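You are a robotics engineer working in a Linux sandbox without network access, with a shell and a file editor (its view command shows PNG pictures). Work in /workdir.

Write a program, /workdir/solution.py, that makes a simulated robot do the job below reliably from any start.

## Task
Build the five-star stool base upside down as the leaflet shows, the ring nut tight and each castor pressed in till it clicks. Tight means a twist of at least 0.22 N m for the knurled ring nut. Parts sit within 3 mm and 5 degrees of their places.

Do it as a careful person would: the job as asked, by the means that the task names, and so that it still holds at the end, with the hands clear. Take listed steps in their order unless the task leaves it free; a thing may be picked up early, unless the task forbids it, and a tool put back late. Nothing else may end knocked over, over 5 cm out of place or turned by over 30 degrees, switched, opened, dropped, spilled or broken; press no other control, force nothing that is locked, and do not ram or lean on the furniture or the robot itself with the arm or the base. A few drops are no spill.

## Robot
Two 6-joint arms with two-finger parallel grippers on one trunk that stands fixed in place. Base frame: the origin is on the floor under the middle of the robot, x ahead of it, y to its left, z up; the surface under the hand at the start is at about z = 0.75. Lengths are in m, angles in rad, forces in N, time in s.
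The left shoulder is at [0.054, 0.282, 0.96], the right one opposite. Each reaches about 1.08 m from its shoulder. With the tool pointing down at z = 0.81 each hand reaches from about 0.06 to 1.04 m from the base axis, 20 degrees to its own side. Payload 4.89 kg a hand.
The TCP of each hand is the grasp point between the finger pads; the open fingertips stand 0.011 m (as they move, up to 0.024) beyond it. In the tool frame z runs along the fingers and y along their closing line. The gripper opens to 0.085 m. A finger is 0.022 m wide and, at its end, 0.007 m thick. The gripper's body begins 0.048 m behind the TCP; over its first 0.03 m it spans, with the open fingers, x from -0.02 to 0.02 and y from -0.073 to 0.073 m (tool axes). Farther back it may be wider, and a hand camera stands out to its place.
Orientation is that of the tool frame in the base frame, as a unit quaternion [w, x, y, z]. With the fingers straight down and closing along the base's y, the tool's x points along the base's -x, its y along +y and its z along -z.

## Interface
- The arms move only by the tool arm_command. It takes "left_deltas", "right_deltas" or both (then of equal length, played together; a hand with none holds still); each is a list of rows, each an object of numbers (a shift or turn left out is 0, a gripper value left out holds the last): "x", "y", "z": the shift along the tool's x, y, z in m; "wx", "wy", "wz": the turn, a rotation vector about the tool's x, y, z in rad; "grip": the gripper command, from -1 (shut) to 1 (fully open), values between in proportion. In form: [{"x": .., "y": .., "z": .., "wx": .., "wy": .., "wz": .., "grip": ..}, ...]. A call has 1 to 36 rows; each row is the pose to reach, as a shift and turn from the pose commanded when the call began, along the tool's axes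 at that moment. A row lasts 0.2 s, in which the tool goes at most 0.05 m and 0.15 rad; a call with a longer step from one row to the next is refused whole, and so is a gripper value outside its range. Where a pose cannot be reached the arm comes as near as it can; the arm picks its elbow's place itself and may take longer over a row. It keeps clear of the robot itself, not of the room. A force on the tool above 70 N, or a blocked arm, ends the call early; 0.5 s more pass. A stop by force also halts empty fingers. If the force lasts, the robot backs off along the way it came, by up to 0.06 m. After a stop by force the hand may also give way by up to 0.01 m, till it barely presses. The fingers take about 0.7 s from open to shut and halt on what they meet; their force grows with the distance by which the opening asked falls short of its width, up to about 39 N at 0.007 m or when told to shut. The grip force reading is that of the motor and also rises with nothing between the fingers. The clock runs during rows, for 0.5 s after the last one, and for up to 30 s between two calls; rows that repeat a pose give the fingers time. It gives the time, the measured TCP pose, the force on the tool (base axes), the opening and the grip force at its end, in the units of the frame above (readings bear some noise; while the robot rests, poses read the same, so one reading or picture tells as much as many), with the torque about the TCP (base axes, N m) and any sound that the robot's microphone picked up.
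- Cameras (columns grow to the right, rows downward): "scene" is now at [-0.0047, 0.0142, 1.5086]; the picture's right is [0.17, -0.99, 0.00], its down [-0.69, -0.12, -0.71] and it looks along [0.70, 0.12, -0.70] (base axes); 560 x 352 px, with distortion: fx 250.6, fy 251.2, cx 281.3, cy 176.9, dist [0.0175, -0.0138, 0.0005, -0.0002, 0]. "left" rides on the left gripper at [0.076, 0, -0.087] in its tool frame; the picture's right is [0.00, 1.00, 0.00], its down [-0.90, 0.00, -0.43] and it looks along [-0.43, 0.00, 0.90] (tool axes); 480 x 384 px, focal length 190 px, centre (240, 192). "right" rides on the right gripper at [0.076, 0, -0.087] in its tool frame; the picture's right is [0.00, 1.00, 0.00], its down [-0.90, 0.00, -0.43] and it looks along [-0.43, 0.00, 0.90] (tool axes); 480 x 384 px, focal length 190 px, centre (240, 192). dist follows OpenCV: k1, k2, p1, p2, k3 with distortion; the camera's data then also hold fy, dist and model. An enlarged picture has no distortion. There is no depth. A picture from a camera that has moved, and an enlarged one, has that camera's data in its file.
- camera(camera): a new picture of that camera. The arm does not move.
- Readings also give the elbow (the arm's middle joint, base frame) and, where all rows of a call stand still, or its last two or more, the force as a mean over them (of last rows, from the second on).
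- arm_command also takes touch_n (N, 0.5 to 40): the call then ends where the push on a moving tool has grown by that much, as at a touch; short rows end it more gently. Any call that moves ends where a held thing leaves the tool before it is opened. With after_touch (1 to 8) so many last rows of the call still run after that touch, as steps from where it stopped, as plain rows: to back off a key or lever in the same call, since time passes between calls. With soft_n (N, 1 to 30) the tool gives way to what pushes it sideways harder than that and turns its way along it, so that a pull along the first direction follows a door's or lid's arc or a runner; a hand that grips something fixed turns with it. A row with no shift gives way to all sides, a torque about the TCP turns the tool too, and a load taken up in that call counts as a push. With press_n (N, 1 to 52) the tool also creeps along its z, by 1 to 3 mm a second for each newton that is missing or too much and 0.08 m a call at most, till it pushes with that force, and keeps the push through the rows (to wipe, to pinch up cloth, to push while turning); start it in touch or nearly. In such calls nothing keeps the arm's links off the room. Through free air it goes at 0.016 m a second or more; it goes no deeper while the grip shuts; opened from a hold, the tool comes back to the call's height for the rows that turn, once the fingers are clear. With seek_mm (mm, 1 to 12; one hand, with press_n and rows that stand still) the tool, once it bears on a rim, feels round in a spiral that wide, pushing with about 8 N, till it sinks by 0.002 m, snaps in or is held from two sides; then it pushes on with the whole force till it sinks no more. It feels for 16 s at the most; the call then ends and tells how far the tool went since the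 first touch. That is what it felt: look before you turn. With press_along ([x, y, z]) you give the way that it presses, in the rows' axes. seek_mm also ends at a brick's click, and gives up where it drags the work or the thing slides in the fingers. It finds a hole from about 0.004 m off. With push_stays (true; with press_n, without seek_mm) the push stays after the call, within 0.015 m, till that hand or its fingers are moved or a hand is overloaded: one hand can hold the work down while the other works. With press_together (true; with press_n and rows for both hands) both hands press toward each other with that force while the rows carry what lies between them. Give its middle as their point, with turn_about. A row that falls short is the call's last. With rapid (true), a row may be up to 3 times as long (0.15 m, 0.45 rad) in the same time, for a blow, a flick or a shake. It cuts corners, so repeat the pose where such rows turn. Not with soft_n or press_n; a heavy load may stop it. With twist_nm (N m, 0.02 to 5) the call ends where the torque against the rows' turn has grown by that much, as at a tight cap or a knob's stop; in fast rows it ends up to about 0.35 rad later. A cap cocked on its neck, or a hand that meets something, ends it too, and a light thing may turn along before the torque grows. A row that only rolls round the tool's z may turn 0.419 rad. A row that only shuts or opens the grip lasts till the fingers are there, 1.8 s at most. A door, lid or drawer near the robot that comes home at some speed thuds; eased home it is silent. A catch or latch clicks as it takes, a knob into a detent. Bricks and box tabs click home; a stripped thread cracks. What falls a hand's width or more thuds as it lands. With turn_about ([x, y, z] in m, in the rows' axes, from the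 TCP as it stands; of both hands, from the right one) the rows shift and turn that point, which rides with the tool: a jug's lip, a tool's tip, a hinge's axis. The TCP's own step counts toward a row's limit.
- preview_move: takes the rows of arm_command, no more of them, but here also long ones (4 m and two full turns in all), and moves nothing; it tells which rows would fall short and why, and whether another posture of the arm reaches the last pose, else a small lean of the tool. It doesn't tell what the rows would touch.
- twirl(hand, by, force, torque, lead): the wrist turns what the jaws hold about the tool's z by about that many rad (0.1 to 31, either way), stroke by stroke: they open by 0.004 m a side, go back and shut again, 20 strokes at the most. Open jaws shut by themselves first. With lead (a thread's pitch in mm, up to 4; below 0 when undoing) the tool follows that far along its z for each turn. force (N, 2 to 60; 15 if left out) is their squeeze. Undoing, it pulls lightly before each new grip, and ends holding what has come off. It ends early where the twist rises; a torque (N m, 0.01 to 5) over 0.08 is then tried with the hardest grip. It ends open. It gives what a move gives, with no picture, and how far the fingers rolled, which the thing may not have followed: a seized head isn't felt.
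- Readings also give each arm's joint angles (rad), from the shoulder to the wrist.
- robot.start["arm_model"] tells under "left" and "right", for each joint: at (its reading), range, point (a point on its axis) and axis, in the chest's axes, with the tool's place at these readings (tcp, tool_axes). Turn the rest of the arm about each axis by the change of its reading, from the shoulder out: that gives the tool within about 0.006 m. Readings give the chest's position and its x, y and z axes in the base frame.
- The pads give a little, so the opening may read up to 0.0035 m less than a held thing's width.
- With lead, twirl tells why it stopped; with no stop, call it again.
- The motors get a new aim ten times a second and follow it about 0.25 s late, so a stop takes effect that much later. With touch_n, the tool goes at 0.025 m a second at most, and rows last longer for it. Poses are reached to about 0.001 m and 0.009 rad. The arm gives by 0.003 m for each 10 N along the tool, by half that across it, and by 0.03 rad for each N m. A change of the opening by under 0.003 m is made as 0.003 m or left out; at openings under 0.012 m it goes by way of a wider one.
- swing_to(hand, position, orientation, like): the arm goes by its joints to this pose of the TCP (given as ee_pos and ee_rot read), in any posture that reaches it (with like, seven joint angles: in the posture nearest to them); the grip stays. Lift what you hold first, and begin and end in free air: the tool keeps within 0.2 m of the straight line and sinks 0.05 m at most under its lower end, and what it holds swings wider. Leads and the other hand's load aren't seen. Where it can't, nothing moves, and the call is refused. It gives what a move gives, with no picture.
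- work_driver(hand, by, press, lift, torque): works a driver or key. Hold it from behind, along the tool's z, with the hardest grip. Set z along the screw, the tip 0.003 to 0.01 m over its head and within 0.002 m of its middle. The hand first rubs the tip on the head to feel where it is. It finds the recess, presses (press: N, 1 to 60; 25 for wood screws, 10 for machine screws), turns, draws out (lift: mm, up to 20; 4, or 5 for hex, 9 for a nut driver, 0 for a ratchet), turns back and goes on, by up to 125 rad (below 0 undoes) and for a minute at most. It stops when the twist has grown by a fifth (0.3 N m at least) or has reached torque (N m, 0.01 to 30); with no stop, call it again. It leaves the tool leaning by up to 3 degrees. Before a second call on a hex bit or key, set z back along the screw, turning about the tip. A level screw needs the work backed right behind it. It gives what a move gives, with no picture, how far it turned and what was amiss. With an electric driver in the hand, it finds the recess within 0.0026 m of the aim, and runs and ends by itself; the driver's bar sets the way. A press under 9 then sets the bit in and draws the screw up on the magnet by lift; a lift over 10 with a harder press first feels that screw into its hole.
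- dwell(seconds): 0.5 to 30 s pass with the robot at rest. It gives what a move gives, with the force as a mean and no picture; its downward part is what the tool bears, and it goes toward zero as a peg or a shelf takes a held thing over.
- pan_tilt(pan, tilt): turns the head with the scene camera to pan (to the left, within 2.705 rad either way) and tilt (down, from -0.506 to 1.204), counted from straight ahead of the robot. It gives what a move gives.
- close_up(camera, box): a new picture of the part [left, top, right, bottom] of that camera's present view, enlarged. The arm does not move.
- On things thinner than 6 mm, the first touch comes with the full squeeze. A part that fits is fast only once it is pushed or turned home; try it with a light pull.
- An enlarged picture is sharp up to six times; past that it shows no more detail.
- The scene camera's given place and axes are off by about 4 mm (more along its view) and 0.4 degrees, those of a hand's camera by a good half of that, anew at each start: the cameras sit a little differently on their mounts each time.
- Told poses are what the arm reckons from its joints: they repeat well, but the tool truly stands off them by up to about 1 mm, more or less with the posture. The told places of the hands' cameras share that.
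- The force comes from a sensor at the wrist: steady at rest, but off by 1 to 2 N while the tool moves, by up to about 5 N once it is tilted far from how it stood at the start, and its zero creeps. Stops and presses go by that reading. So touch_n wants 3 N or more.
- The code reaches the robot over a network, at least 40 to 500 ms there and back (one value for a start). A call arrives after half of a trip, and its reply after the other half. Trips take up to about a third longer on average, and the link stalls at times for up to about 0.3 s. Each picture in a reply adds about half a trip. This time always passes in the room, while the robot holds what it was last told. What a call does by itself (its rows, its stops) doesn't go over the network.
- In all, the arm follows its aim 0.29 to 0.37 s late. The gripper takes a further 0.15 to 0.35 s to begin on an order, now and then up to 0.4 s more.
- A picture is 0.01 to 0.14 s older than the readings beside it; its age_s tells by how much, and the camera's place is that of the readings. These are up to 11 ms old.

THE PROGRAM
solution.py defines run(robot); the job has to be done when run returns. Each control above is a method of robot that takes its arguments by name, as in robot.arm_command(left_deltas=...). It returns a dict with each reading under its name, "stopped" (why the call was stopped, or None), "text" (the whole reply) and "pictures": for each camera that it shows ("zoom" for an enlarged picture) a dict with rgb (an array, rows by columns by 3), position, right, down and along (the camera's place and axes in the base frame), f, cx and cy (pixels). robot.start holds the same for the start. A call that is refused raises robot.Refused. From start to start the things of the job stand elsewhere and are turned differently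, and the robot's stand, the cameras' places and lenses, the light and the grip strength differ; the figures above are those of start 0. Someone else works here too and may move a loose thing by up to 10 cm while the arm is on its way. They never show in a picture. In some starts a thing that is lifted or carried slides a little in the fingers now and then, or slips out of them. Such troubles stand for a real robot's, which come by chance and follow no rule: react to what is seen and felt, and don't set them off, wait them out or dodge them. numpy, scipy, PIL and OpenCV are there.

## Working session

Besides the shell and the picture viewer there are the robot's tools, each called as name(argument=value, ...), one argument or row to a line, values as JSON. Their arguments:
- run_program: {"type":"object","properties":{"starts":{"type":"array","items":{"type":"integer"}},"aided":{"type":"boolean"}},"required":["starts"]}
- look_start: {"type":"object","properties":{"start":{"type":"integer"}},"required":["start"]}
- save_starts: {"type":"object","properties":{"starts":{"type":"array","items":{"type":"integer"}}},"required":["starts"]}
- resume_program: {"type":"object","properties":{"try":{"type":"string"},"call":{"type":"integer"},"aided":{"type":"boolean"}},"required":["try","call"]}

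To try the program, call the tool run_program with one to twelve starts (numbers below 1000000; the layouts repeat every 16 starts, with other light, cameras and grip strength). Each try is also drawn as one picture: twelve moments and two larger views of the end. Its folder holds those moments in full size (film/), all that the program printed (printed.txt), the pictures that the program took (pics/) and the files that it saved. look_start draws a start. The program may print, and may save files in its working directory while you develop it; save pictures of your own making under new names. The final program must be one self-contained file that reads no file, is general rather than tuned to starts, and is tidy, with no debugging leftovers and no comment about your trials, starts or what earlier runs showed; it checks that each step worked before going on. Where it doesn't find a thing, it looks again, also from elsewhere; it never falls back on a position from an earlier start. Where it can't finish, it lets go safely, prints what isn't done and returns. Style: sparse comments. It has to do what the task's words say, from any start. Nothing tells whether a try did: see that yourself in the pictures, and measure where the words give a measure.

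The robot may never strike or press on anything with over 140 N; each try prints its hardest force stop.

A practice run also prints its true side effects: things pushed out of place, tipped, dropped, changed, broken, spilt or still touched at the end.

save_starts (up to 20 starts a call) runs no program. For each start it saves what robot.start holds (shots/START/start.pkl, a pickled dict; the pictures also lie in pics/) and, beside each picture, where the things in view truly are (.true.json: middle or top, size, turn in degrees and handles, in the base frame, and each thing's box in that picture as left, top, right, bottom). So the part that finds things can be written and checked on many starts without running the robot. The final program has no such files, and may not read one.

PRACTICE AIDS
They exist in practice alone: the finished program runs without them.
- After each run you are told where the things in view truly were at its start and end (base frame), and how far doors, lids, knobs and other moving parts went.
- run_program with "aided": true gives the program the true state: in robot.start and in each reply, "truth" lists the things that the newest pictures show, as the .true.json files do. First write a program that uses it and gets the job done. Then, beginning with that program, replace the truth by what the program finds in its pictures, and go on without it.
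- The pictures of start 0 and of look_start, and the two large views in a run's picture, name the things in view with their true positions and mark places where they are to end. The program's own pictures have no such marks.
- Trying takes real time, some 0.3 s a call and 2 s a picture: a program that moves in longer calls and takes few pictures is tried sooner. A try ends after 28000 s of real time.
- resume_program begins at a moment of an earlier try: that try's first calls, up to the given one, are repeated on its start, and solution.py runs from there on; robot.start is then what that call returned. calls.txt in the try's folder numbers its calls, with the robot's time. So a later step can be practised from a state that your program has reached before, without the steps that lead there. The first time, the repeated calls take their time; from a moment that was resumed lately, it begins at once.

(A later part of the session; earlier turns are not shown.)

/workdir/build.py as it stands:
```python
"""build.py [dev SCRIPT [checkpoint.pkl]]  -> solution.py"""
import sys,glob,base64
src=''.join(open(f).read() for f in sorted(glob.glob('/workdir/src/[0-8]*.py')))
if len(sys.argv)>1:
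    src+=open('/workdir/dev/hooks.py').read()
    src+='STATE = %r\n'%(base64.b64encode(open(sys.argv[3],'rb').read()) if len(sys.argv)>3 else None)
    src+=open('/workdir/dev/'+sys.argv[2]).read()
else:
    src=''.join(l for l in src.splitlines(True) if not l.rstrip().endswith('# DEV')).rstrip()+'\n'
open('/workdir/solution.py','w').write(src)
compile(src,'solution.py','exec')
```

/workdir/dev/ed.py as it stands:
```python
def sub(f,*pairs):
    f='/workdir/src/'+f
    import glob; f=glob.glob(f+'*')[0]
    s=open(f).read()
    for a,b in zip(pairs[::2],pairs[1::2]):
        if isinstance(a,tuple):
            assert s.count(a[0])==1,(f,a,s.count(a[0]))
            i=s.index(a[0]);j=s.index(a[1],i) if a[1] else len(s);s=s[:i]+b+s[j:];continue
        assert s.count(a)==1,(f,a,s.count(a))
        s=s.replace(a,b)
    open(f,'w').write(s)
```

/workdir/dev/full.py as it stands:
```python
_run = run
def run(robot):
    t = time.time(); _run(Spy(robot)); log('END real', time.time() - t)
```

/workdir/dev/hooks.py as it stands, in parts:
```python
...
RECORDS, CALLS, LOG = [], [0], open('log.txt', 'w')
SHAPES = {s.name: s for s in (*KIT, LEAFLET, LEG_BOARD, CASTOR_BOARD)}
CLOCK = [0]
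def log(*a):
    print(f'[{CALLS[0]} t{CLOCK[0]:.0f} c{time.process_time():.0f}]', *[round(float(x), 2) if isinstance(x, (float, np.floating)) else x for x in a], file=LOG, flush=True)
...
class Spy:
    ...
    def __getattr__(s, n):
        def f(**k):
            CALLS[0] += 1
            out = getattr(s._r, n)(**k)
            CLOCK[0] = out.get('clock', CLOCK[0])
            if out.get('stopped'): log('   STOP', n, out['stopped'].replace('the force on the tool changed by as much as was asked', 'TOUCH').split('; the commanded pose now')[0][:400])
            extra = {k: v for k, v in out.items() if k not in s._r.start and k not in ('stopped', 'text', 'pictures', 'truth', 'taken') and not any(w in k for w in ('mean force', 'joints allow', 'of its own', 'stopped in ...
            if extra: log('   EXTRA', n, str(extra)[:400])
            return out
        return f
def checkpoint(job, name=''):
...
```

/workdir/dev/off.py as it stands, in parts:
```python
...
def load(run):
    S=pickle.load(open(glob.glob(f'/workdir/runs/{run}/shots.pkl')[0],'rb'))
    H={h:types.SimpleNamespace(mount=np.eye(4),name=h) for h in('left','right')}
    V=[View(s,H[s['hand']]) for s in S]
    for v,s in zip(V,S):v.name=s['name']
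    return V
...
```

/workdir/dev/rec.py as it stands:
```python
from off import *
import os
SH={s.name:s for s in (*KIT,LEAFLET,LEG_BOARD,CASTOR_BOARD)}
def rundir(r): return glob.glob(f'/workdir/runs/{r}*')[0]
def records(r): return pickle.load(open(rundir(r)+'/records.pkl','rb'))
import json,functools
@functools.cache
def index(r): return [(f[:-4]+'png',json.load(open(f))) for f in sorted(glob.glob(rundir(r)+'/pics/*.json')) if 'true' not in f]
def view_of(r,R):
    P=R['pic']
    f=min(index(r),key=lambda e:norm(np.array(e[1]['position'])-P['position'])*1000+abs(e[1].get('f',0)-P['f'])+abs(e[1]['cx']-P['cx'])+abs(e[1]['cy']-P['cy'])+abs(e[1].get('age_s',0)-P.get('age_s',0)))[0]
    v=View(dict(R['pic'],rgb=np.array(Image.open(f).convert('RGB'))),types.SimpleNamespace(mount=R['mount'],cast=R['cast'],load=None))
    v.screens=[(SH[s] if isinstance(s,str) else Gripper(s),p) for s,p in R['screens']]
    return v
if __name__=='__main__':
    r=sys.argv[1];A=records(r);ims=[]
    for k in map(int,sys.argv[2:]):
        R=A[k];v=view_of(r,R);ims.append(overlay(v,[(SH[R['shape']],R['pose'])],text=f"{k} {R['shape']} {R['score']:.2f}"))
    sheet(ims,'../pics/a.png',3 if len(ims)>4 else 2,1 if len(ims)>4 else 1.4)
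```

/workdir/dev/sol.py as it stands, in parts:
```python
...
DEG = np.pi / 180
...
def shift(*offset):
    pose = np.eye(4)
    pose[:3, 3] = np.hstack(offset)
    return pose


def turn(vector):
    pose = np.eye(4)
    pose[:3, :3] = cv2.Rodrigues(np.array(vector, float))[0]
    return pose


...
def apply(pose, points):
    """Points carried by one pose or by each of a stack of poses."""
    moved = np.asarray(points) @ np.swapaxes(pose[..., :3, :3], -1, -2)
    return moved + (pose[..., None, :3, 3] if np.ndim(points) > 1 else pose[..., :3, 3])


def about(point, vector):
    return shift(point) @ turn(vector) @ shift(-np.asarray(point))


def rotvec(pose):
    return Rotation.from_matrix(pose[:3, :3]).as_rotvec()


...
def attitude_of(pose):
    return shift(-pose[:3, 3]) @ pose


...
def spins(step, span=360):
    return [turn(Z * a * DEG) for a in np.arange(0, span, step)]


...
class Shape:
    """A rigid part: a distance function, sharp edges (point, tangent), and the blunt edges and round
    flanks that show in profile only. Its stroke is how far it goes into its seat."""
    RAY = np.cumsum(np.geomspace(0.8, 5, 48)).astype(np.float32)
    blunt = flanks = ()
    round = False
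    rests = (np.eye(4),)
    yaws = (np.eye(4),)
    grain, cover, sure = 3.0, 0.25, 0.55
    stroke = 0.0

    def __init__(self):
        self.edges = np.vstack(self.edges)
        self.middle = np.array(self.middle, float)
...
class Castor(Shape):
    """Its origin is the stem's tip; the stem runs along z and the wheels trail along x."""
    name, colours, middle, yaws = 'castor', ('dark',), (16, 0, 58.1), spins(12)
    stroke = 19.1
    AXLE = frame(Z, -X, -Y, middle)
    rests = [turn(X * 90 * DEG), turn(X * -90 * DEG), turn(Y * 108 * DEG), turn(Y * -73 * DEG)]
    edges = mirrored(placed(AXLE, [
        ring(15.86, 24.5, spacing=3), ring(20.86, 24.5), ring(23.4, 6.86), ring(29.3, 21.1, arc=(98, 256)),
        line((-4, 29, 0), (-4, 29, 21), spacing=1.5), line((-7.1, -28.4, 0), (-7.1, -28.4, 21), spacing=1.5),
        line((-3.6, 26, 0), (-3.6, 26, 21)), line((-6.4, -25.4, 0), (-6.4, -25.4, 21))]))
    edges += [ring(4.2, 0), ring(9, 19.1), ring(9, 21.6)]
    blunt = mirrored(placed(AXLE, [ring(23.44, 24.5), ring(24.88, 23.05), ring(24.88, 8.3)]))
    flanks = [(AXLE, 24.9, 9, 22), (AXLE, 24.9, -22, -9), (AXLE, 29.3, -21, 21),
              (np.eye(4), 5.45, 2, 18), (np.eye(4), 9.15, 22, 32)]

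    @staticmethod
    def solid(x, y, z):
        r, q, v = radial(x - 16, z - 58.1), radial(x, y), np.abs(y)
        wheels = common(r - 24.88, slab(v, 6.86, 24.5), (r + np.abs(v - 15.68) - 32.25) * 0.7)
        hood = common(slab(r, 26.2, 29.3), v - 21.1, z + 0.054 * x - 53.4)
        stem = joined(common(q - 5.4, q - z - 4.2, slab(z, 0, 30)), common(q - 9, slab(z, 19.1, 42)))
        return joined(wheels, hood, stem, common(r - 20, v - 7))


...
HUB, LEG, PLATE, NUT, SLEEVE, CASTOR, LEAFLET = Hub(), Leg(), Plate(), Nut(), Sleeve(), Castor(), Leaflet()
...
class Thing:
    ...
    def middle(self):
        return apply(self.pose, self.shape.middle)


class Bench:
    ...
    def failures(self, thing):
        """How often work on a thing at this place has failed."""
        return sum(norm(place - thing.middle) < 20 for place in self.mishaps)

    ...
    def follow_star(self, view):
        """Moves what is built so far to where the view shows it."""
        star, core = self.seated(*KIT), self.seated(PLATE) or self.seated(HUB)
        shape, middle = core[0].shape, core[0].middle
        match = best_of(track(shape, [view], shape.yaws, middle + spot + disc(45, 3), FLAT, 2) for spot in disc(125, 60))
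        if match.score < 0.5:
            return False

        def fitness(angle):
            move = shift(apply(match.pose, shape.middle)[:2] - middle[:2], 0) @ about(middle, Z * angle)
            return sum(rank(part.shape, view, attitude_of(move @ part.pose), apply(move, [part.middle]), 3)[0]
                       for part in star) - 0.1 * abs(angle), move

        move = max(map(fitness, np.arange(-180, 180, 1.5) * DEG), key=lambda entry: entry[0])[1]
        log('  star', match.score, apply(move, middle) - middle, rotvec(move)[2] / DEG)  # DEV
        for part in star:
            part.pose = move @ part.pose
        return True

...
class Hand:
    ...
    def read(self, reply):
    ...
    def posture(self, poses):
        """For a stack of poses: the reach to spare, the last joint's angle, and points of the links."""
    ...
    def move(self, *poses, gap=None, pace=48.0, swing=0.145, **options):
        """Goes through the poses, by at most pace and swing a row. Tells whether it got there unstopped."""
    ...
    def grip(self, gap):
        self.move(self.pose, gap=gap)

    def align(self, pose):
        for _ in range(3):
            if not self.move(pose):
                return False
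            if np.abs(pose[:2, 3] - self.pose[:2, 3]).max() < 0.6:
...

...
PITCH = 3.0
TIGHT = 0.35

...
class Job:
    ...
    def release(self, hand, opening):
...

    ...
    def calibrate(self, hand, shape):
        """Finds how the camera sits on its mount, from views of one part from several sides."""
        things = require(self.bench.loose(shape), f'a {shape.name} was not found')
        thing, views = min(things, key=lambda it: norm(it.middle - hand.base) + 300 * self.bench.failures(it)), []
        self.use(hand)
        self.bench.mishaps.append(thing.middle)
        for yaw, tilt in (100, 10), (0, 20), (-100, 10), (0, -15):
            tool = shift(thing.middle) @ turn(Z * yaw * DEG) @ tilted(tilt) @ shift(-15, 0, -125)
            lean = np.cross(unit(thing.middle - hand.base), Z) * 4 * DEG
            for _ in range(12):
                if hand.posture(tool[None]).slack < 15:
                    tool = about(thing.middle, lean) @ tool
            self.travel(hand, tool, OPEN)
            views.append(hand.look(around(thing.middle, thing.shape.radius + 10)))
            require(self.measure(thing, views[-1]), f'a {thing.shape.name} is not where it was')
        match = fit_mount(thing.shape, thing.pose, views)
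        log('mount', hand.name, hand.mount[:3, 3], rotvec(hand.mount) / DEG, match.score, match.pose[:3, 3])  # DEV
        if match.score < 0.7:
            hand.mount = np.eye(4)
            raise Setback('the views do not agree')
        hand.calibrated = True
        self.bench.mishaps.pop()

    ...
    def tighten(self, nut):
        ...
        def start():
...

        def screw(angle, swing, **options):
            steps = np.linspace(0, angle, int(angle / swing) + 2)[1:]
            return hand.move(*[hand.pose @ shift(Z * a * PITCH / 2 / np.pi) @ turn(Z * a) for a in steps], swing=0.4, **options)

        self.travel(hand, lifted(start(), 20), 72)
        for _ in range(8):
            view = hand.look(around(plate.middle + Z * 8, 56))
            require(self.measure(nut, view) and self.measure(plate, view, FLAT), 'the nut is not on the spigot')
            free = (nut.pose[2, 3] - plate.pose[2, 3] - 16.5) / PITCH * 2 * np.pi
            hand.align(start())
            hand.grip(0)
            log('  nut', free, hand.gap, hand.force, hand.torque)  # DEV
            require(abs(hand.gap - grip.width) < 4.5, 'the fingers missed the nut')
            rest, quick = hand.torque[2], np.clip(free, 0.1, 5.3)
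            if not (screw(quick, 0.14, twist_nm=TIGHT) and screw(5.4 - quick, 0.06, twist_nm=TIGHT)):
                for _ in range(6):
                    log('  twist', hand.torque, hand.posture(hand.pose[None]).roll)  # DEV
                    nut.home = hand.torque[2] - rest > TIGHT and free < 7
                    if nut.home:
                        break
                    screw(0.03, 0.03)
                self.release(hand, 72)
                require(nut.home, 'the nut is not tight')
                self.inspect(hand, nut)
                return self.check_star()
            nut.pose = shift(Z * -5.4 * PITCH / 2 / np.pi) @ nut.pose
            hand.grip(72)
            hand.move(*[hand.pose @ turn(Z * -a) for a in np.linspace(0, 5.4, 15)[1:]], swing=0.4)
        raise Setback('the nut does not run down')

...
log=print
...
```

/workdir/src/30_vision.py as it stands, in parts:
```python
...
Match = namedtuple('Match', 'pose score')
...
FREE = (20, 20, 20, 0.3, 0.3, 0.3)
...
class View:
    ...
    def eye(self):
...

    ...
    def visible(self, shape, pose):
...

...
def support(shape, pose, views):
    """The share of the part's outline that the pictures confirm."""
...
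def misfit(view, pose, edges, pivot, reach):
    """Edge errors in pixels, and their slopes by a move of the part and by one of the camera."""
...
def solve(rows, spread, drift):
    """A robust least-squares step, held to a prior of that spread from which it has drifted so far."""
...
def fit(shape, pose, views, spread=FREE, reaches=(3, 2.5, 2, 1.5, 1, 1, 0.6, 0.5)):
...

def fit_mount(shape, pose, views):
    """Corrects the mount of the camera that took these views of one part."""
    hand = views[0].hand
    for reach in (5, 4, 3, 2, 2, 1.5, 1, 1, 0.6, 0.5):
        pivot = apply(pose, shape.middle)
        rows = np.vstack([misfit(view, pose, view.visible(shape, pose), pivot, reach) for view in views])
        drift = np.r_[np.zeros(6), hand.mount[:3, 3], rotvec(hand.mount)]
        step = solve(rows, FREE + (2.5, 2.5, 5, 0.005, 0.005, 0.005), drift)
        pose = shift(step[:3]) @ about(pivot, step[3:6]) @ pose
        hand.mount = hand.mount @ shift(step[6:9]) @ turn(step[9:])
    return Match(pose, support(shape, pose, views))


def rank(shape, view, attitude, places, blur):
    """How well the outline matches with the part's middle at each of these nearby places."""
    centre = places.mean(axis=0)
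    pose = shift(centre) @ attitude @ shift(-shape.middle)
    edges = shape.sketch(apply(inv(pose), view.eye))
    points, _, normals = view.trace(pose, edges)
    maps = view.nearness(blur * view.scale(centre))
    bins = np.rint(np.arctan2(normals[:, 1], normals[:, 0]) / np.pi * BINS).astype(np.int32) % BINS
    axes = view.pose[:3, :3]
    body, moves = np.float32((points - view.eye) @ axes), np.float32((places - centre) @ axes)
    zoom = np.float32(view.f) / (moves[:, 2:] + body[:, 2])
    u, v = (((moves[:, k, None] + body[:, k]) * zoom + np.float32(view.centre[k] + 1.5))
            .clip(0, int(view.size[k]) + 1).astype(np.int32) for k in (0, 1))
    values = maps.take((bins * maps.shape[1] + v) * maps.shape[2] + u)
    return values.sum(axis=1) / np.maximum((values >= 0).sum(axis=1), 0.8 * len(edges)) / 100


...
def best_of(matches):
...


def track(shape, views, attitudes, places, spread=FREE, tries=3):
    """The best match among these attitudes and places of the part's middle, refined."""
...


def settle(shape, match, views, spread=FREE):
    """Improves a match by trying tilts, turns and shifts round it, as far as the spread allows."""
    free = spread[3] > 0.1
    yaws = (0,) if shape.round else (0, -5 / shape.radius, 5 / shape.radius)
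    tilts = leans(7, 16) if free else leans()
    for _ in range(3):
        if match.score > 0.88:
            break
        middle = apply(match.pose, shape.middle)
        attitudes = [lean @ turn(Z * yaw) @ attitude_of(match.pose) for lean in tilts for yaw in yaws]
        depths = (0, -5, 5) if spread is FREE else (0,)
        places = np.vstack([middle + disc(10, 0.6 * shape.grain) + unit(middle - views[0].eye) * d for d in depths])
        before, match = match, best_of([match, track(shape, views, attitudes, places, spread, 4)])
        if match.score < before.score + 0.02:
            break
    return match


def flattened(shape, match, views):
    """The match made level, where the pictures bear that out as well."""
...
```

```bash
cd /workdir; grep -E "mount|see#.* castor" runs/016_start19/log.txt | cut -c1-170 | head -12;  grep -E "mount" runs/016_start17/log.txt; grep -A200 "carry ring nut" runs/016_start17/log.txt | grep -v "see#.* leg" | cut -c1-200 | head -70
```

```text
[15 t36 c22]   see#0 castor 0.79 moved [-3.13 -3.03  2.26] [4.25 3.36 1.83] at [ 619.33 -162.26  787.74] tilt 90.0
[17 t41 c22]   see#1 castor 0.76 moved [ 4.32  3.44 -0.11] [ 0.   -0.   -4.39] at [ 627.85 -160.77  787.62] tilt 90.0
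[19 t46 c23]   see#2 castor 0.78 moved [ 2.08 -4.1   0.39] [-0.    0.   12.64] at [ 617.52 -160.16  788.01] tilt 90.0
[21 t51 c23]   see#3 castor 0.68 moved [-4.71  4.06 -0.37] [ 0.   -0.    6.48] at [ 606.12 -154.78  787.65] tilt 90.0
[21 t51 c23] mount right [-0.11 -1.51  4.03] [0.05 0.07 0.02] 0.55 [ 607.24 -154.47  783.79]
[38 t77 c31]   see#4 castor 0.95 moved [-3.53 -6.46  3.53] [-3.39  3.85 -2.12] at [590.77 -73.66 787.89] tilt 90.0
[40 t82 c31]   see#5 castor 0.95 moved [ 4.22  3.26 -0.12] [ 0.   -0.   -0.06] at [595.04 -70.37 787.77] tilt 90.0
[42 t87 c31]   see#6 castor 0.93 moved [ 1.95 -3.95 -0.15] [-0.   -0.    0.04] at [596.95 -74.33 787.62] tilt 90.0
[44 t92 c31]   see#7 castor 0.9 moved [-4.29  4.2  -0.29] [ 0.    0.   -0.34] at [592.97 -69.97 787.33] tilt 90.0
[44 t92 c32] mount right [-0.3  -2.05  3.74] [ 0.06 -0.12 -0.  ] 0.68 [593.04 -70.94 783.61]
[61 t112 c32]   see#8 castor 0.95 moved [-1.94 -4.93  1.93] [-0.    0.    0.04] at [ 738.55 -207.91  787.85] tilt 90.0
[63 t117 c33]   see#9 castor 0.96 moved [ 4.26  3.33 -0.24] [ 0.   -0.    0.09] at [ 742.85 -204.48  787.61] tilt 90.0
[21 t49 c24] mount right [-0.22  0.23 -2.7 ] [-0.01  0.01 -0.04] 0.66 [ 585.83 -158.54  783.84]
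[44 t80 c26] mount right [-0.01  0.91 -2.62] [-0.05 -0.1  -0.02] 0.67 [ 621.7  -138.21  784.43]
[67 t112 c28] mount right [-0.24  0.15 -2.35] [-0.08  0.   -0.03] 0.65 [ 777.38 -158.63  786.29]
[90 t143 c30] mount right [-3.5  -0.58 -2.79] [-0.09  0.23 -0.03] 0.95 [820.52 -94.41 763.42]
[99 t167 c31] mount left [ 2.25  0.08 -2.29] [-0.13  0.14 -0.12] 0.95 [808.78 277.28 750.09]
[276 t474 c59]    STOP arm_command stopped in row 12 (left hand): the torque grew by the amount asked; the commanded pose is now the measured one
[308 t515 c60]    STOP arm_command stopped in row 1 (left hand): the torque grew by the amount asked; the commanded pose is now the measured one
[338 t562 c69]    STOP arm_command stopped in row 1 (left hand): the torque grew by the amount asked; the commanded pose is now the measured one
[368 t604 c71]    STOP arm_command stopped in row 1 (left hand): the torque grew by the amount asked; the commanded pose is now the measured one
[230 t380 c57] carry ring nut left cost 2.27 [977.96 494.3  766.57] to seat [735.74 228.1  801.64] tilts 10.0 10.0
[233 t386 c57]   grip 55.7 56.5 [-0.1 -0.6  0. ]
[236 t390 c57]   see#64 ring nut 0.85 moved [ 0.74 -0.78 -0.96] [-0.49 -0.08  0.  ] at [736.15 227.32 830.88] tilt 0.6
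[236 t390 c58]   see#65 retaining plate 0.87 moved [ 0.44 -0.24  0.2 ] [-0. -0. -0.] at [736.18 227.86 785.84] tilt 0.0
[236 t390 c58]   off [-0.03 -0.54 29.04] [-0.6  -0.02 -0.  ]
[238 t392 c58]   see#66 ring nut 0.84 moved [-0.47  0.68 -0.25] [ 0.49  0.88 -0.  ] at [735.97 228.11 819.12] tilt 0.71
[238 t392 c58]   see#67 retaining plate 0.86 moved [-0.18  0.2   0.06] [-0. -0. -0.] at [735.99 228.05 785.89] tilt 0.0
[238 t392 c58]   off [-0.02  0.05 17.23] [ 0.29  0.64 -0.  ]
[240 t394 c58]   enter [ 0.24  0.19 12.26] [ 0.  -0.8 -0.1] -0.5
[241 t395 c58]    STOP arm_command stopped in row 1 (left hand): TOUCH
[241 t395 c58]   down [0.52 0.24 7.57] [-1.1 -0.6  0.6]
[245 t400 c58]   see#68 ring nut 0.94 moved [-0.2   0.23  0.53] [ 0.02  0.01 -0.  ] at [736.31 228.53 809.99] tilt 0.0
[245 t400 c58]   see#69 retaining plate 0.91 moved [0.13 0.07 0.07] [-0. -0. -0.] at [736.12 228.13 785.97] tilt 0.0
[247 t404 c58]   nut 15.91 56.4 [ 0.1 -0.2  0.3] [0.02 0.04 0.02]
[253 t418 c58]   see#70 ring nut 0.9 moved [ 0.09 -0.19 -0.53] [0. 0. 0.] at [736.53 228.4  806.96] tilt 0.0
[253 t418 c58]   see#71 retaining plate 0.88 moved [ 0.83  0.17 -0.14] [0. 0. 0.] at [736.95 228.3  785.83] tilt 0.0
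[255 t422 c58]   nut 9.4 55.7 [ 0.2  0.1 -0.4] [-0.05  0.05  0.02]
[261 t437 c58]   see#72 ring nut 0.91 moved [-0.4 -1.3  0.3] [ 0.  0. -0.] at [736.97 227.27 804.54] tilt 0.0
[261 t437 c58]   see#73 retaining plate 0.88 moved [ 0.55 -1.   -0.06] [ 0. -0.  0.] at [737.5  227.3  785.77] tilt 0.0
[264 t441 c58]   nut 4.62 56.9 [ 3.4  1.  -0.2] [-0.06  0.03  0.02]
[269 t457 c59]   see#74 ring nut 0.84 moved [ 0.25 -1.69 -0.16] [-0.  0.  0.] at [737.77 224.59 801.73] tilt 0.0
[269 t457 c59]   see#75 retaining plate 0.86 moved [ 0.91 -2.72 -0.14] [0. 0. 0.] at [738.41 224.58 785.62] tilt 0.0
[273 t462 c59]   nut -1.12 56.9 [1.3 3.  1.8] [-0.05  0.01  0.04]
[276 t474 c59]    STOP arm_command stopped in row 12 (left hand): the torque grew by the amount asked; the commanded pose is now the measured one
[276 t474 c59]   twist [ 0.12  0.   -0.15] [-0.02]
[277 t475 c59]   twist [ 0.14 -0.11 -0.06] [-0.04]
[278 t476 c59]   twist [ 0.01 -0.09  0.03] [-0.07]
[279 t477 c59]   twist [ 0.13 -0.17  0.2 ] [-0.1]
[280 t478 c59]   twist [ 0.03 -0.03  0.1 ] [-0.13]
[281 t479 c59]   twist [ 0.04 -0.05  0.13] [-0.16]
[284 t483 c59] SETBACK the nut is not tight
[301 t501 c60]   star 0.75 [ 4.1  -3.07  0.  ] -154.5
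[303 t508 c60]   see#81 ring nut 0.93 moved [ 0.38 -2.44 -0.89] [ 0.    0.   -0.01] at [741.48 221.4  800.69] tilt 0.0
[303 t508 c60]   see#82 retaining plate 0.85 moved [-0.4  -0.17  0.07] [ 0. -0. -0.] at [742.11 221.34 785.69] tilt 0.0
[307 t514 c60]   nut -2.99 56.9 [-0.6 -0.1  1.4] [ 0.56 -0.08  0.14]
[308 t515 c60]    STOP arm_command stopped in row 1 (left hand): the torque grew by the amount asked; the commanded pose is now the measured one
[308 t515 c60]   twist [-0.09  0.14 -0.14] [2.78]
[309 t516 c60]   twist [ 0.31 -0.15  0.14] [2.76]
[310 t517 c60]   twist [-0.19 -0.03  0.  ] [2.73]
[311 t518 c60]   twist [ 0.3  -0.18  0.16] [2.7]
[312 t519 c60]   twist [-0.09 -0.04  0.09] [2.67]
[313 t520 c60]   twist [-0.62  0.39  0.2 ] [2.64]
[316 t524 c61] SETBACK the nut is not tight
[333 t543 c61]   star 0.73 [ 0.23 -0.63  0.  ] -7.5
[333 t543 c69]   cand castor [585. -91. 783.] 90 0.84
[335 t558 c69]   see#88 ring nut 0.89 moved [-0.49  0.17  0.08] [-0.  0. -0.] at [740.81 220.91 800.84] tilt 0.0
[335 t558 c69]   see#89 retaining plate 0.89 moved [-0.89  0.07  0.09] [ 0. -0. -0.] at [741.44 220.77 785.78] tilt 0.0
[337 t561 c69]   nut -2.82 56.9 [-0.4 -1.9  0. ] [ 0.13 -0.03 -0.02]
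[338 t562 c69]    STOP arm_command stopped in row 1 (left hand): the torque grew by the amount asked; the commanded pose is now the measured one
[338 t562 c69]   twist [-0.08  0.01 -0.21] [2.78]
[339 t563 c69]   twist [ 0.05 -0.12  0.16] [2.76]
[340 t564 c69]   twist [-0.69  0.45  0.31] [2.73]
[341 t565 c69]   twist [ 0.41 -0.14  0.24] [2.7]
[342 t566 c69]   twist [-0.44  0.32  0.3 ] [2.67]
[343 t567 c69]   twist [ 0.28 -0.18  0.32] [2.64]
[346 t571 c69] SETBACK the nut is not tight
[363 t592 c70]   star 0.73 [ 0.36 -0.76  0.  ] -9.0
[365 t600 c70]   see#95 ring nut 0.91 moved [ 0.4  -0.44 -0.11] [-0.  0. -0.] at [740.73 220.01 800.83] tilt 0.0
[365 t600 c70]   see#96 retaining plate 0.88 moved [-0.47 -0.23  0.05] [ 0.  0. -0.] at [741.33 219.79 785.83] tilt 0.0
[367 t603 c71]   nut -3.05 55.2 [ 0.1 -0.5  0.3] [-0.29  0.    0.  ]
[368 t604 c71]    STOP arm_command stopped in row 1 (left hand): the torque grew by the amount asked; the commanded pose is now the measured one
[368 t604 c71]   twist [-0.38 -0.14  0.09] [2.77]
[369 t605 c71]   twist [-0.12 -0.35 -0.03] [2.75]
[370 t606 c71]   twist [-0.29  0.07 -0.02] [2.72]
[371 t607 c71]   twist [ 0.05 -0.24  0.21] [2.7]
[372 t608 c71]   twist [-0.23 -0.09  0.19] [2.67]
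[373 t610 c71]   twist [-0.04 -0.43  0.26] [2.63]
[376 t613 c71] SETBACK the nut is not tight
[379 t623 c71] END real 742.61
```

```bash
cd /workdir/dev; python3 rec.py 016_start19 0 1 2 3 4 7; grep cand ../runs/016_start19/log.txt | head -24 | cut -c1-100
```

```text
[12 t6 c2]   cand leg board [770. 575. 759.] 0 0.98
[12 t6 c2]   cand castor board [ 762. -112.  759.] 0 0.82
[12 t6 c3]   cand leaflet [1061.  179.  767.] 0 0.94
[12 t6 c8]   cand leg [607. 573. 792.] 0 0.88
[12 t6 c9]   cand leg [828. 573. 793.] 0 0.83
[12 t6 c9]   cand leg [662. 573. 792.] 0 0.84
[12 t6 c9]   cand leg [717. 573. 793.] 0 0.83
[12 t6 c9]   cand leg [773. 573. 793.] 0 0.82
[12 t6 c11]   cand hub [778. 234. 790.] 0 0.96
[12 t6 c17]   cand castor [ 622. -121.  784.] 92 0.88
[12 t6 c18]   cand castor [ 684. -182.  786.] 90 0.82
[12 t6 c18]   cand castor [ 862. -108.  786.] 90 0.8
[12 t6 c18]   cand castor [ 947. -160.  785.] 90 0.78
[12 t6 c18]   cand castor [ 599. -215.  785.] 86 0.79
[12 t6 c19]   cand retaining plate [920. 619. 773.] 0 0.94
[12 t6 c19]   cand ring nut [1034.  533.  759.] 0 0.95
[12 t6 c21]   cand sleeve [ 683. -123.  774.] 0 0.95
[12 t6 c21]   cand sleeve [683. -76. 774.] 5 0.91
[12 t6 c21]   cand sleeve [755. -99. 774.] 0 0.88
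[12 t6 c21]   cand sleeve [797. -43. 774.] 0 0.85
[12 t6 c21]   cand sleeve [919. -64. 774.] 0 0.86
[35 t62 c30]   cand castor [ 598. -213.  786.] 90 0.77
```

View /workdir/pics/a.png

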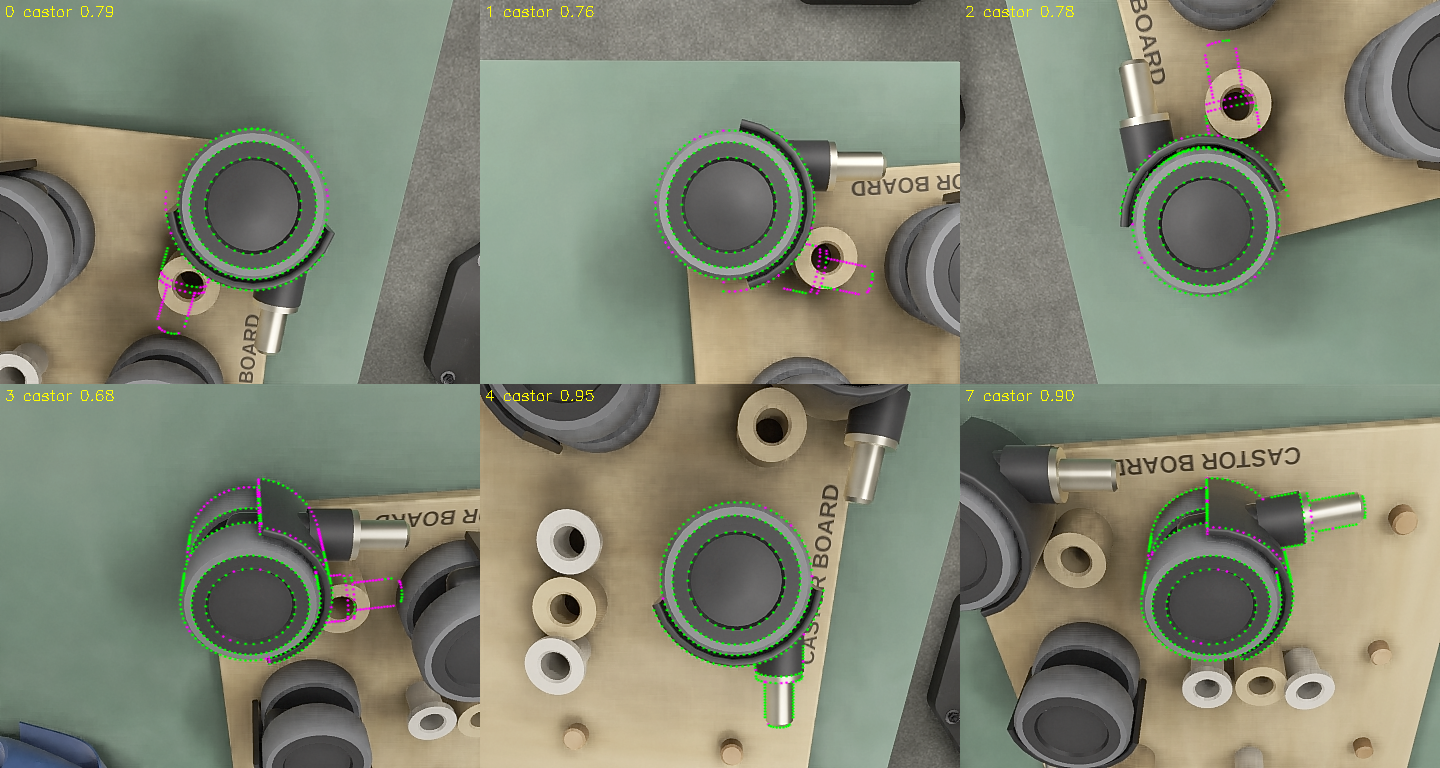

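```bash
cd /workdir/dev; python3 - <<'E'
from ed import sub
sub('20',"    blunt = flanks = ()\n","    blunt = flanks = twins = ()\n",
"flanks that show in profile only. Its stroke is how far it goes into its seat.","flanks that show in profile only. Twins are turns after which it looks much the same, and its stroke\n    is how far it goes into its seat.",
"turn(Y * -73 * DEG)]\n","turn(Y * -73 * DEG)]\n    twins = [turn(Y * a * DEG) @ flip for a in range(0, 360, 4) for flip in spins(180)]\n")
sub('30',("def fit_mount(","def rank("),'''def fit_mount(shape, poses, views):
    """Corrects the mount of the camera, so that the poses of one part in these views agree."""
    hand, pose = views[0].hand, poses[0]
    for reach, tolerance in (0.6, 100), (1, 1), (0.6, 1), (0.5, 1):
        pivot, rows = apply(pose, shape.middle), []
        for own, view in zip(poses, views):
            rows.append(misfit(view, own, view.visible(shape, own), pivot, reach))
            rows[-1][:, 0] += rows[-1][:, 2:8] @ np.r_[apply(own, shape.middle) - pivot, rotvec(own @ inv(pose))]
            rows[-1][:, 1] *= tolerance
        drift = np.r_[np.zeros(6), hand.mount[:3, 3], rotvec(hand.mount)]
        step = solve(np.vstack(rows), FREE + (2.5, 2.5, 5, 0.005, 0.005, 0.005), drift)
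        pose = shift(step[:3]) @ about(pivot, step[3:6]) @ pose
        poses = [pose] * len(views)
        hand.mount = hand.mount @ shift(step[6:9]) @ turn(step[9:])
    return Match(pose, support(shape, pose, views))


''',
'''        before, match = match, best_of([match, track(shape, views, attitudes, places, spread, 4)])
''','''        twins = [attitude_of(match.pose) @ twin for twin in shape.twins]
        before, match = match, best_of([match, track(shape, views, attitudes, places, spread, 4),
                                        track(shape, views, twins, middle[None], spread, 4)])
''')
sub('40',"np.arange(-180, 180, 1.5) * DEG","np.arange(-36, 36) * DEG",
"                       for part in star) - 0.1 * abs(angle), move","                       for part in star), move")
sub('70',"        thing, views = min(things, key=lambda it: norm(it.middle - hand.base) + 300 * self.bench.failures(it)), []\n",
"        thing = min(things, key=lambda it: norm(it.middle - hand.base) + 300 * self.bench.failures(it))\n        views, poses = [], []\n",
"        match = fit_mount(thing.shape, thing.pose, views)\n","            poses.append(thing.pose)\n        match = fit_mount(shape, poses, views)\n",
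"        if match.score < 0.7:\n            hand.mount","        if match.score < 0.8:\n            hand.mount",
("                for _ in range(6):\n                    log('  twist'","                self.release(hand, 72)"),'''                for force in 12, 20, 28:
                    log('  twist', hand.torque, hand.posture(hand.pose[None]).roll)  # DEV
                    hand.move(*[hand.pose] * 4, press_n=force, push_stays=True)
                    for _ in range(8):
                        screw(0.012, 0.012, press_n=force, push_stays=True)
                        log('  twist', hand.force, hand.torque, hand.posture(hand.pose[None]).roll * 100, hand.pose[:3, 3])  # DEV
                        nut.home = hand.torque[2] - rest > TIGHT and free < 7
                        if nut.home:
                            break
                    if nut.home:
                        break
''',
"TIGHT = 0.35","TIGHT = 0.45",
"screw(quick, 0.14, twist_nm=TIGHT) and screw(5.4 - quick, 0.06, twist_nm=TIGHT)","screw(quick, 0.14, twist_nm=0.25) and screw(5.4 - quick, 0.06, twist_nm=0.25)",
"            hand.align(start())\n            hand.grip(0)\n","            hand.align(start())\n            rest = hand.torque[2]\n            hand.grip(0)\n",
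"            rest, quick = hand.torque[2], np.clip(free, 0.1, 5.3)\n","            quick = np.clip(free, 0.1, 5.3)\n")
E
cat > t7.py <<'E'
from rec import *
M=pickle.load(open('mounts.pkl','rb'))
for r in '016_start19','016_start17':
  A=records(r);m=M[int(r[-2:]),'right'];print('truth',m[:3,3],rotvec(m)/DEG)
  for k0 in 0,4,8,12:
    V=[view_of(r,R) for R in A[k0:k0+4]];P=[];p=A[k0]['before'];sc=[];t=time.time()
    for v in V:
        v.hand=V[0].hand;v.hand.mount=np.eye(4);m=flattened(CASTOR,settle(CASTOR,fit(CASTOR,p,[v]),[v]),[v]);p=m.pose;P.append(p);sc.append(m.score)
    m=fit_mount(CASTOR,P,V);h=V[0].hand;print(np.array(sc),round(m.score,2),h.mount[:3,3],rotvec(h.mount)/DEG,m.pose[:3,3],round(time.time()-t,1))
E
python3 t7.py
```

```text
truth [-3.67 -1.62  5.44] [-0.05 -0.09 -0.12]
[0.89 0.92 0.92 0.8 ] 0.88 [-2.52 -1.31  4.1 ] [ 0.05 -0.2  -0.09] [ 583.35 -159.6   783.46] 2.8
[0.95 0.95 0.94 0.9 ] 0.93 [-2.44 -1.24  3.86] [ 0.05 -0.19 -0.03] [593.92 -73.42 783.72] 1.9
[0.95 0.96 0.95 0.95] 0.96 [-2.45 -1.37  4.18] [ 0.04 -0.2   0.  ] [ 741.65 -207.69  783.34] 1.9
[0.93 0.86 0.96 0.84] 0.9 [-2.67 -1.38  3.88] [-0.   -0.13 -0.05] [ 802.09 -107.18  783.72] 2.5
truth [-1.43  1.1  -3.4 ] [ 0.16 -0.18 -0.06]
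[0.93 0.93 0.93 0.89] 0.92 [-2.46 -0.41 -2.69] [ 0.   -0.09 -0.02] [ 585.13 -161.16  783.68] 1.8
[0.94 0.92 0.9  0.87] 0.9 [-2.49 -0.22 -2.6 ] [ 0.01 -0.04  0.04] [ 620.23 -140.52  783.94] 2.2
[0.9  0.91 0.88 0.9 ] 0.9 [-2.77 -0.49 -2.41] [-0.04  0.02 -0.08] [ 776.39 -161.05  786.07] 1.9
[0.95 0.95 0.97 0.94] 0.7 [ -3.1    1.95 -11.5 ] [-0.08  0.09  0.  ] [820.47 -94.62 772.14] 2.3
```

```bash
cd /workdir/dev; python3 - <<'E'
from ed import sub
sub('30','''        twins = [attitude_of(match.pose) @ twin for twin in shape.twins]
        before, match = match, best_of([match, track(shape, views, attitudes, places, spread, 4),
                                        track(shape, views, twins, middle[None], spread, 4)])
''','''        twin = track(shape, views, [attitude_of(match.pose) @ twin for twin in shape.twins], middle[None], spread, 4)
        before, match = match, best_of([match, track(shape, views, attitudes, places, spread, 4)])
        if twin.score > match.score + 0.03:
            match = twin
''')
s=open('hooks.py').read()
s=s.replace("            return out\n","""            if 'truth' in out and n in ('camera', 'close_up'):
                TRUTH.append((CALLS[0], out['truth'])); pickle.dump(TRUTH, open('truth.pkl', 'wb'))
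            return out
""").replace("CLOCK = [0]\n","CLOCK, TRUTH = [0], []\n")
open('hooks.py','w').write(s)
E
python3 t7.py; cd ..; python3 build.py dev full.py
```

```text
truth [-3.67 -1.62  5.44] [-0.05 -0.09 -0.12]
[0.89 0.92 0.92 0.8 ] 0.89 [-2.5  -1.31  4.11] [ 0.05 -0.2  -0.09] [ 583.35 -159.61  783.44] 2.8
[0.95 0.95 0.94 0.9 ] 0.93 [-2.44 -1.24  3.86] [ 0.05 -0.19 -0.03] [593.92 -73.42 783.72] 1.9
[0.95 0.96 0.95 0.95] 0.96 [-2.45 -1.38  4.18] [ 0.04 -0.21  0.  ] [ 741.65 -207.69  783.34] 2.0
[0.93 0.86 0.96 0.84] 0.9 [-2.67 -1.38  3.88] [-0.   -0.13 -0.05] [ 802.09 -107.18  783.72] 2.4
truth [-1.43  1.1  -3.4 ] [ 0.16 -0.18 -0.06]
[0.93 0.93 0.93 0.89] 0.92 [-2.45 -0.39 -2.69] [ 0.01 -0.09 -0.02] [ 585.13 -161.16  783.68] 1.8
[0.94 0.92 0.9  0.87] 0.9 [-2.49 -0.22 -2.6 ] [ 0.01 -0.04  0.04] [ 620.23 -140.52  783.94] 2.2
[0.9  0.91 0.88 0.9 ] 0.9 [-2.78 -0.5  -2.43] [-0.05  0.02 -0.08] [ 776.38 -161.04  786.08] 1.9
[0.95 0.95 0.97 0.94] 0.95 [-3.52 -0.55 -2.79] [-0.08  0.23 -0.04] [820.51 -94.38 763.43] 2.2
```

run_program(
  starts=[17,19],
  aided=true,
)

```text
start 17: the program ran to its end; ended at 723 s after 424 calls; force stops 0; side effects: none; picture: runs/017_start17/film.png
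truly, at the start (base frame, m): slotted hub middle [0.809, 0.273, 0.783], turned -174.0 degrees; aluminium leg middle [0.626, 0.58, 0.777], turned -93.0 degrees; nylon sleeve middle [0.565, -0.012, 0.762], turned 71.0 degrees; aluminium leg middle [0.682, 0.577, 0.777], turned -93.0 degrees; nylon sleeve middle [0.778, -0.046, 0.771], turned 5.0 degrees; aluminium leg middle [0.738, 0.574, 0.777], turned -93.0 degrees; nylon sleeve middle [0.655, -0.113, 0.771], turned -121.0 degrees; aluminium leg middle [0.794, 0.57, 0.777], turned -93.0 degrees; nylon sleeve middle [0.986, -0.011, 0.762], turned 156.0 degrees; aluminium leg middle [0.849, 0.567, 0.777], turned -93.0 degrees; nylon sleeve middle [0.849, -0.034, 0.771], turned -93.0 degrees; retaining plate middle [0.943, 0.607, 0.767], turned -93.0 degrees; push-in castor middle [0.616, -0.193, 0.783], turned 24.0 degrees; push-in castor middle [0.591, -0.107, 0.783], turned -160.0 degrees; push-in castor middle [0.77, -0.205, 0.784], turned -29.0 degrees; push-in castor middle [0.82, -0.113, 0.803], turned -90.0 degrees
truly, at the end (base frame, m): slotted hub middle [0.738, 0.223, 0.783], turned 159.0 degrees; aluminium leg middle [0.646, 0.301, 0.768], turned 142.0 degrees; nylon sleeve middle [0.585, 0.347, 0.776], turned 107.0 degrees; aluminium leg middle [0.78, 0.339, 0.768], turned 71.0 degrees; nylon sleeve middle [0.805, 0.41, 0.776], turned 36.0 degrees; aluminium leg middle [0.773, 0.112, 0.768], turned -73.0 degrees; nylon sleeve middle [0.577, 0.117, 0.776], turned -102.0 degrees; aluminium leg middle [0.858, 0.223, 0.768], turned -1.0 degrees; nylon sleeve middle [0.795, 0.04, 0.776], turned 161.0 degrees; aluminium leg middle [0.64, 0.16, 0.768], turned -146.0 degrees; nylon sleeve middle [0.934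, 0.221, 0.776], turned -82.0 degrees; retaining plate middle [0.74, 0.227, 0.794], turned -126.0 degrees; push-in castor middle [0.616, -0.193, 0.783], turned 24.0 degrees; push-in castor middle [0.591, -0.107, 0.783], turned -160.0 degrees; push-in castor middle [0.77, -0.205, 0.784], turned -29.0 degrees; push-in castor middle [0.8, 0.024, 0.81], turned -73.0 degrees
Trying again: a castor did not click.
Trying again: a castor did not click.
Trying again: a castor did not click.
Trying again: a castor did not click.
Not fitted: 5 x castor

start 19: the program ran to its end; ended at 751 s after 397 calls; force stops 0; side effects: none; picture: runs/017_start19/film.png
truly, at the start (base frame, m): slotted hub middle [0.78, 0.237, 0.783], turned -13.0 degrees; aluminium leg middle [0.607, 0.575, 0.777], turned -90.0 degrees; nylon sleeve middle [0.683, -0.082, 0.772], turned 76.0 degrees; aluminium leg middle [0.663, 0.575, 0.777], turned -90.0 degrees; nylon sleeve middle [0.755, -0.104, 0.771], turned 113.0 degrees; aluminium leg middle [0.719, 0.575, 0.777], turned -90.0 degrees; nylon sleeve middle [0.683, -0.128, 0.771], turned -125.0 degrees; aluminium leg middle [0.775, 0.575, 0.777], turned -90.0 degrees; nylon sleeve middle [0.797, -0.049, 0.771], turned -13.0 degrees; aluminium leg middle [0.831, 0.575, 0.777], turned -90.0 degrees; nylon sleeve middle [0.918, -0.069, 0.771], turned 61.0 degrees; retaining plate middle [0.922, 0.62, 0.767], turned -90.0 degrees; push-in castor middle [0.599, -0.201, 0.783], turned 0.0 degrees; push-in castor middle [0.618, -0.111, 0.783], turned 12.0 degrees; push-in castor middle [0.702, -0.188, 0.783], turned 85.0 degrees; push-in castor middle [0.847, -0.107, 0.783], turned 69.0 degrees
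truly, at the end (base frame, m): slotted hub middle [0.948, 0.141, 0.783], turned -70.0 degrees; aluminium leg middle [0.831, 0.103, 0.768], turned -163.0 degrees; nylon sleeve middle [0.958, -0.055, 0.776], turned -25.0 degrees; aluminium leg middle [1.008, 0.241, 0.768], turned 59.0 degrees; nylon sleeve middle [1.132, 0.089, 0.776], turned 100.0 degrees; aluminium leg middle [1.059, 0.108, 0.768], turned -15.0 degrees; nylon sleeve middle [0.819, 0.289, 0.776], turned -176.0 degrees; aluminium leg middle [0.952, 0.021, 0.768], turned -85.0 degrees; nylon sleeve middle [1.047, 0.306, 0.776], turned -121.0 degrees; aluminium leg middle [0.868, 0.232, 0.768], turned 131.0 degrees; retaining plate middle [0.943, 0.14, 0.794], turned 146.0 degrees; push-in castor middle [0.743, 0.077, 0.81], turned -163.0 degrees; push-in castor middle [0.616, -0.113, 0.783], turned 12.0 degrees; push-in castor middle [0.701, -0.189, 0.783], turned 85.0 degrees; push-in castor middle [0.845, -0.108, 0.783], turned 69.0 degrees; push-in castor middle [0.938, -0.149, 0.783], turned 26.0 degrees
Trying again: a castor did not click.
Trying again: a castor did not click.
Trying again: the base was not found.
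Trying again: the base was not found.
Not fitted: 5 x castor
```

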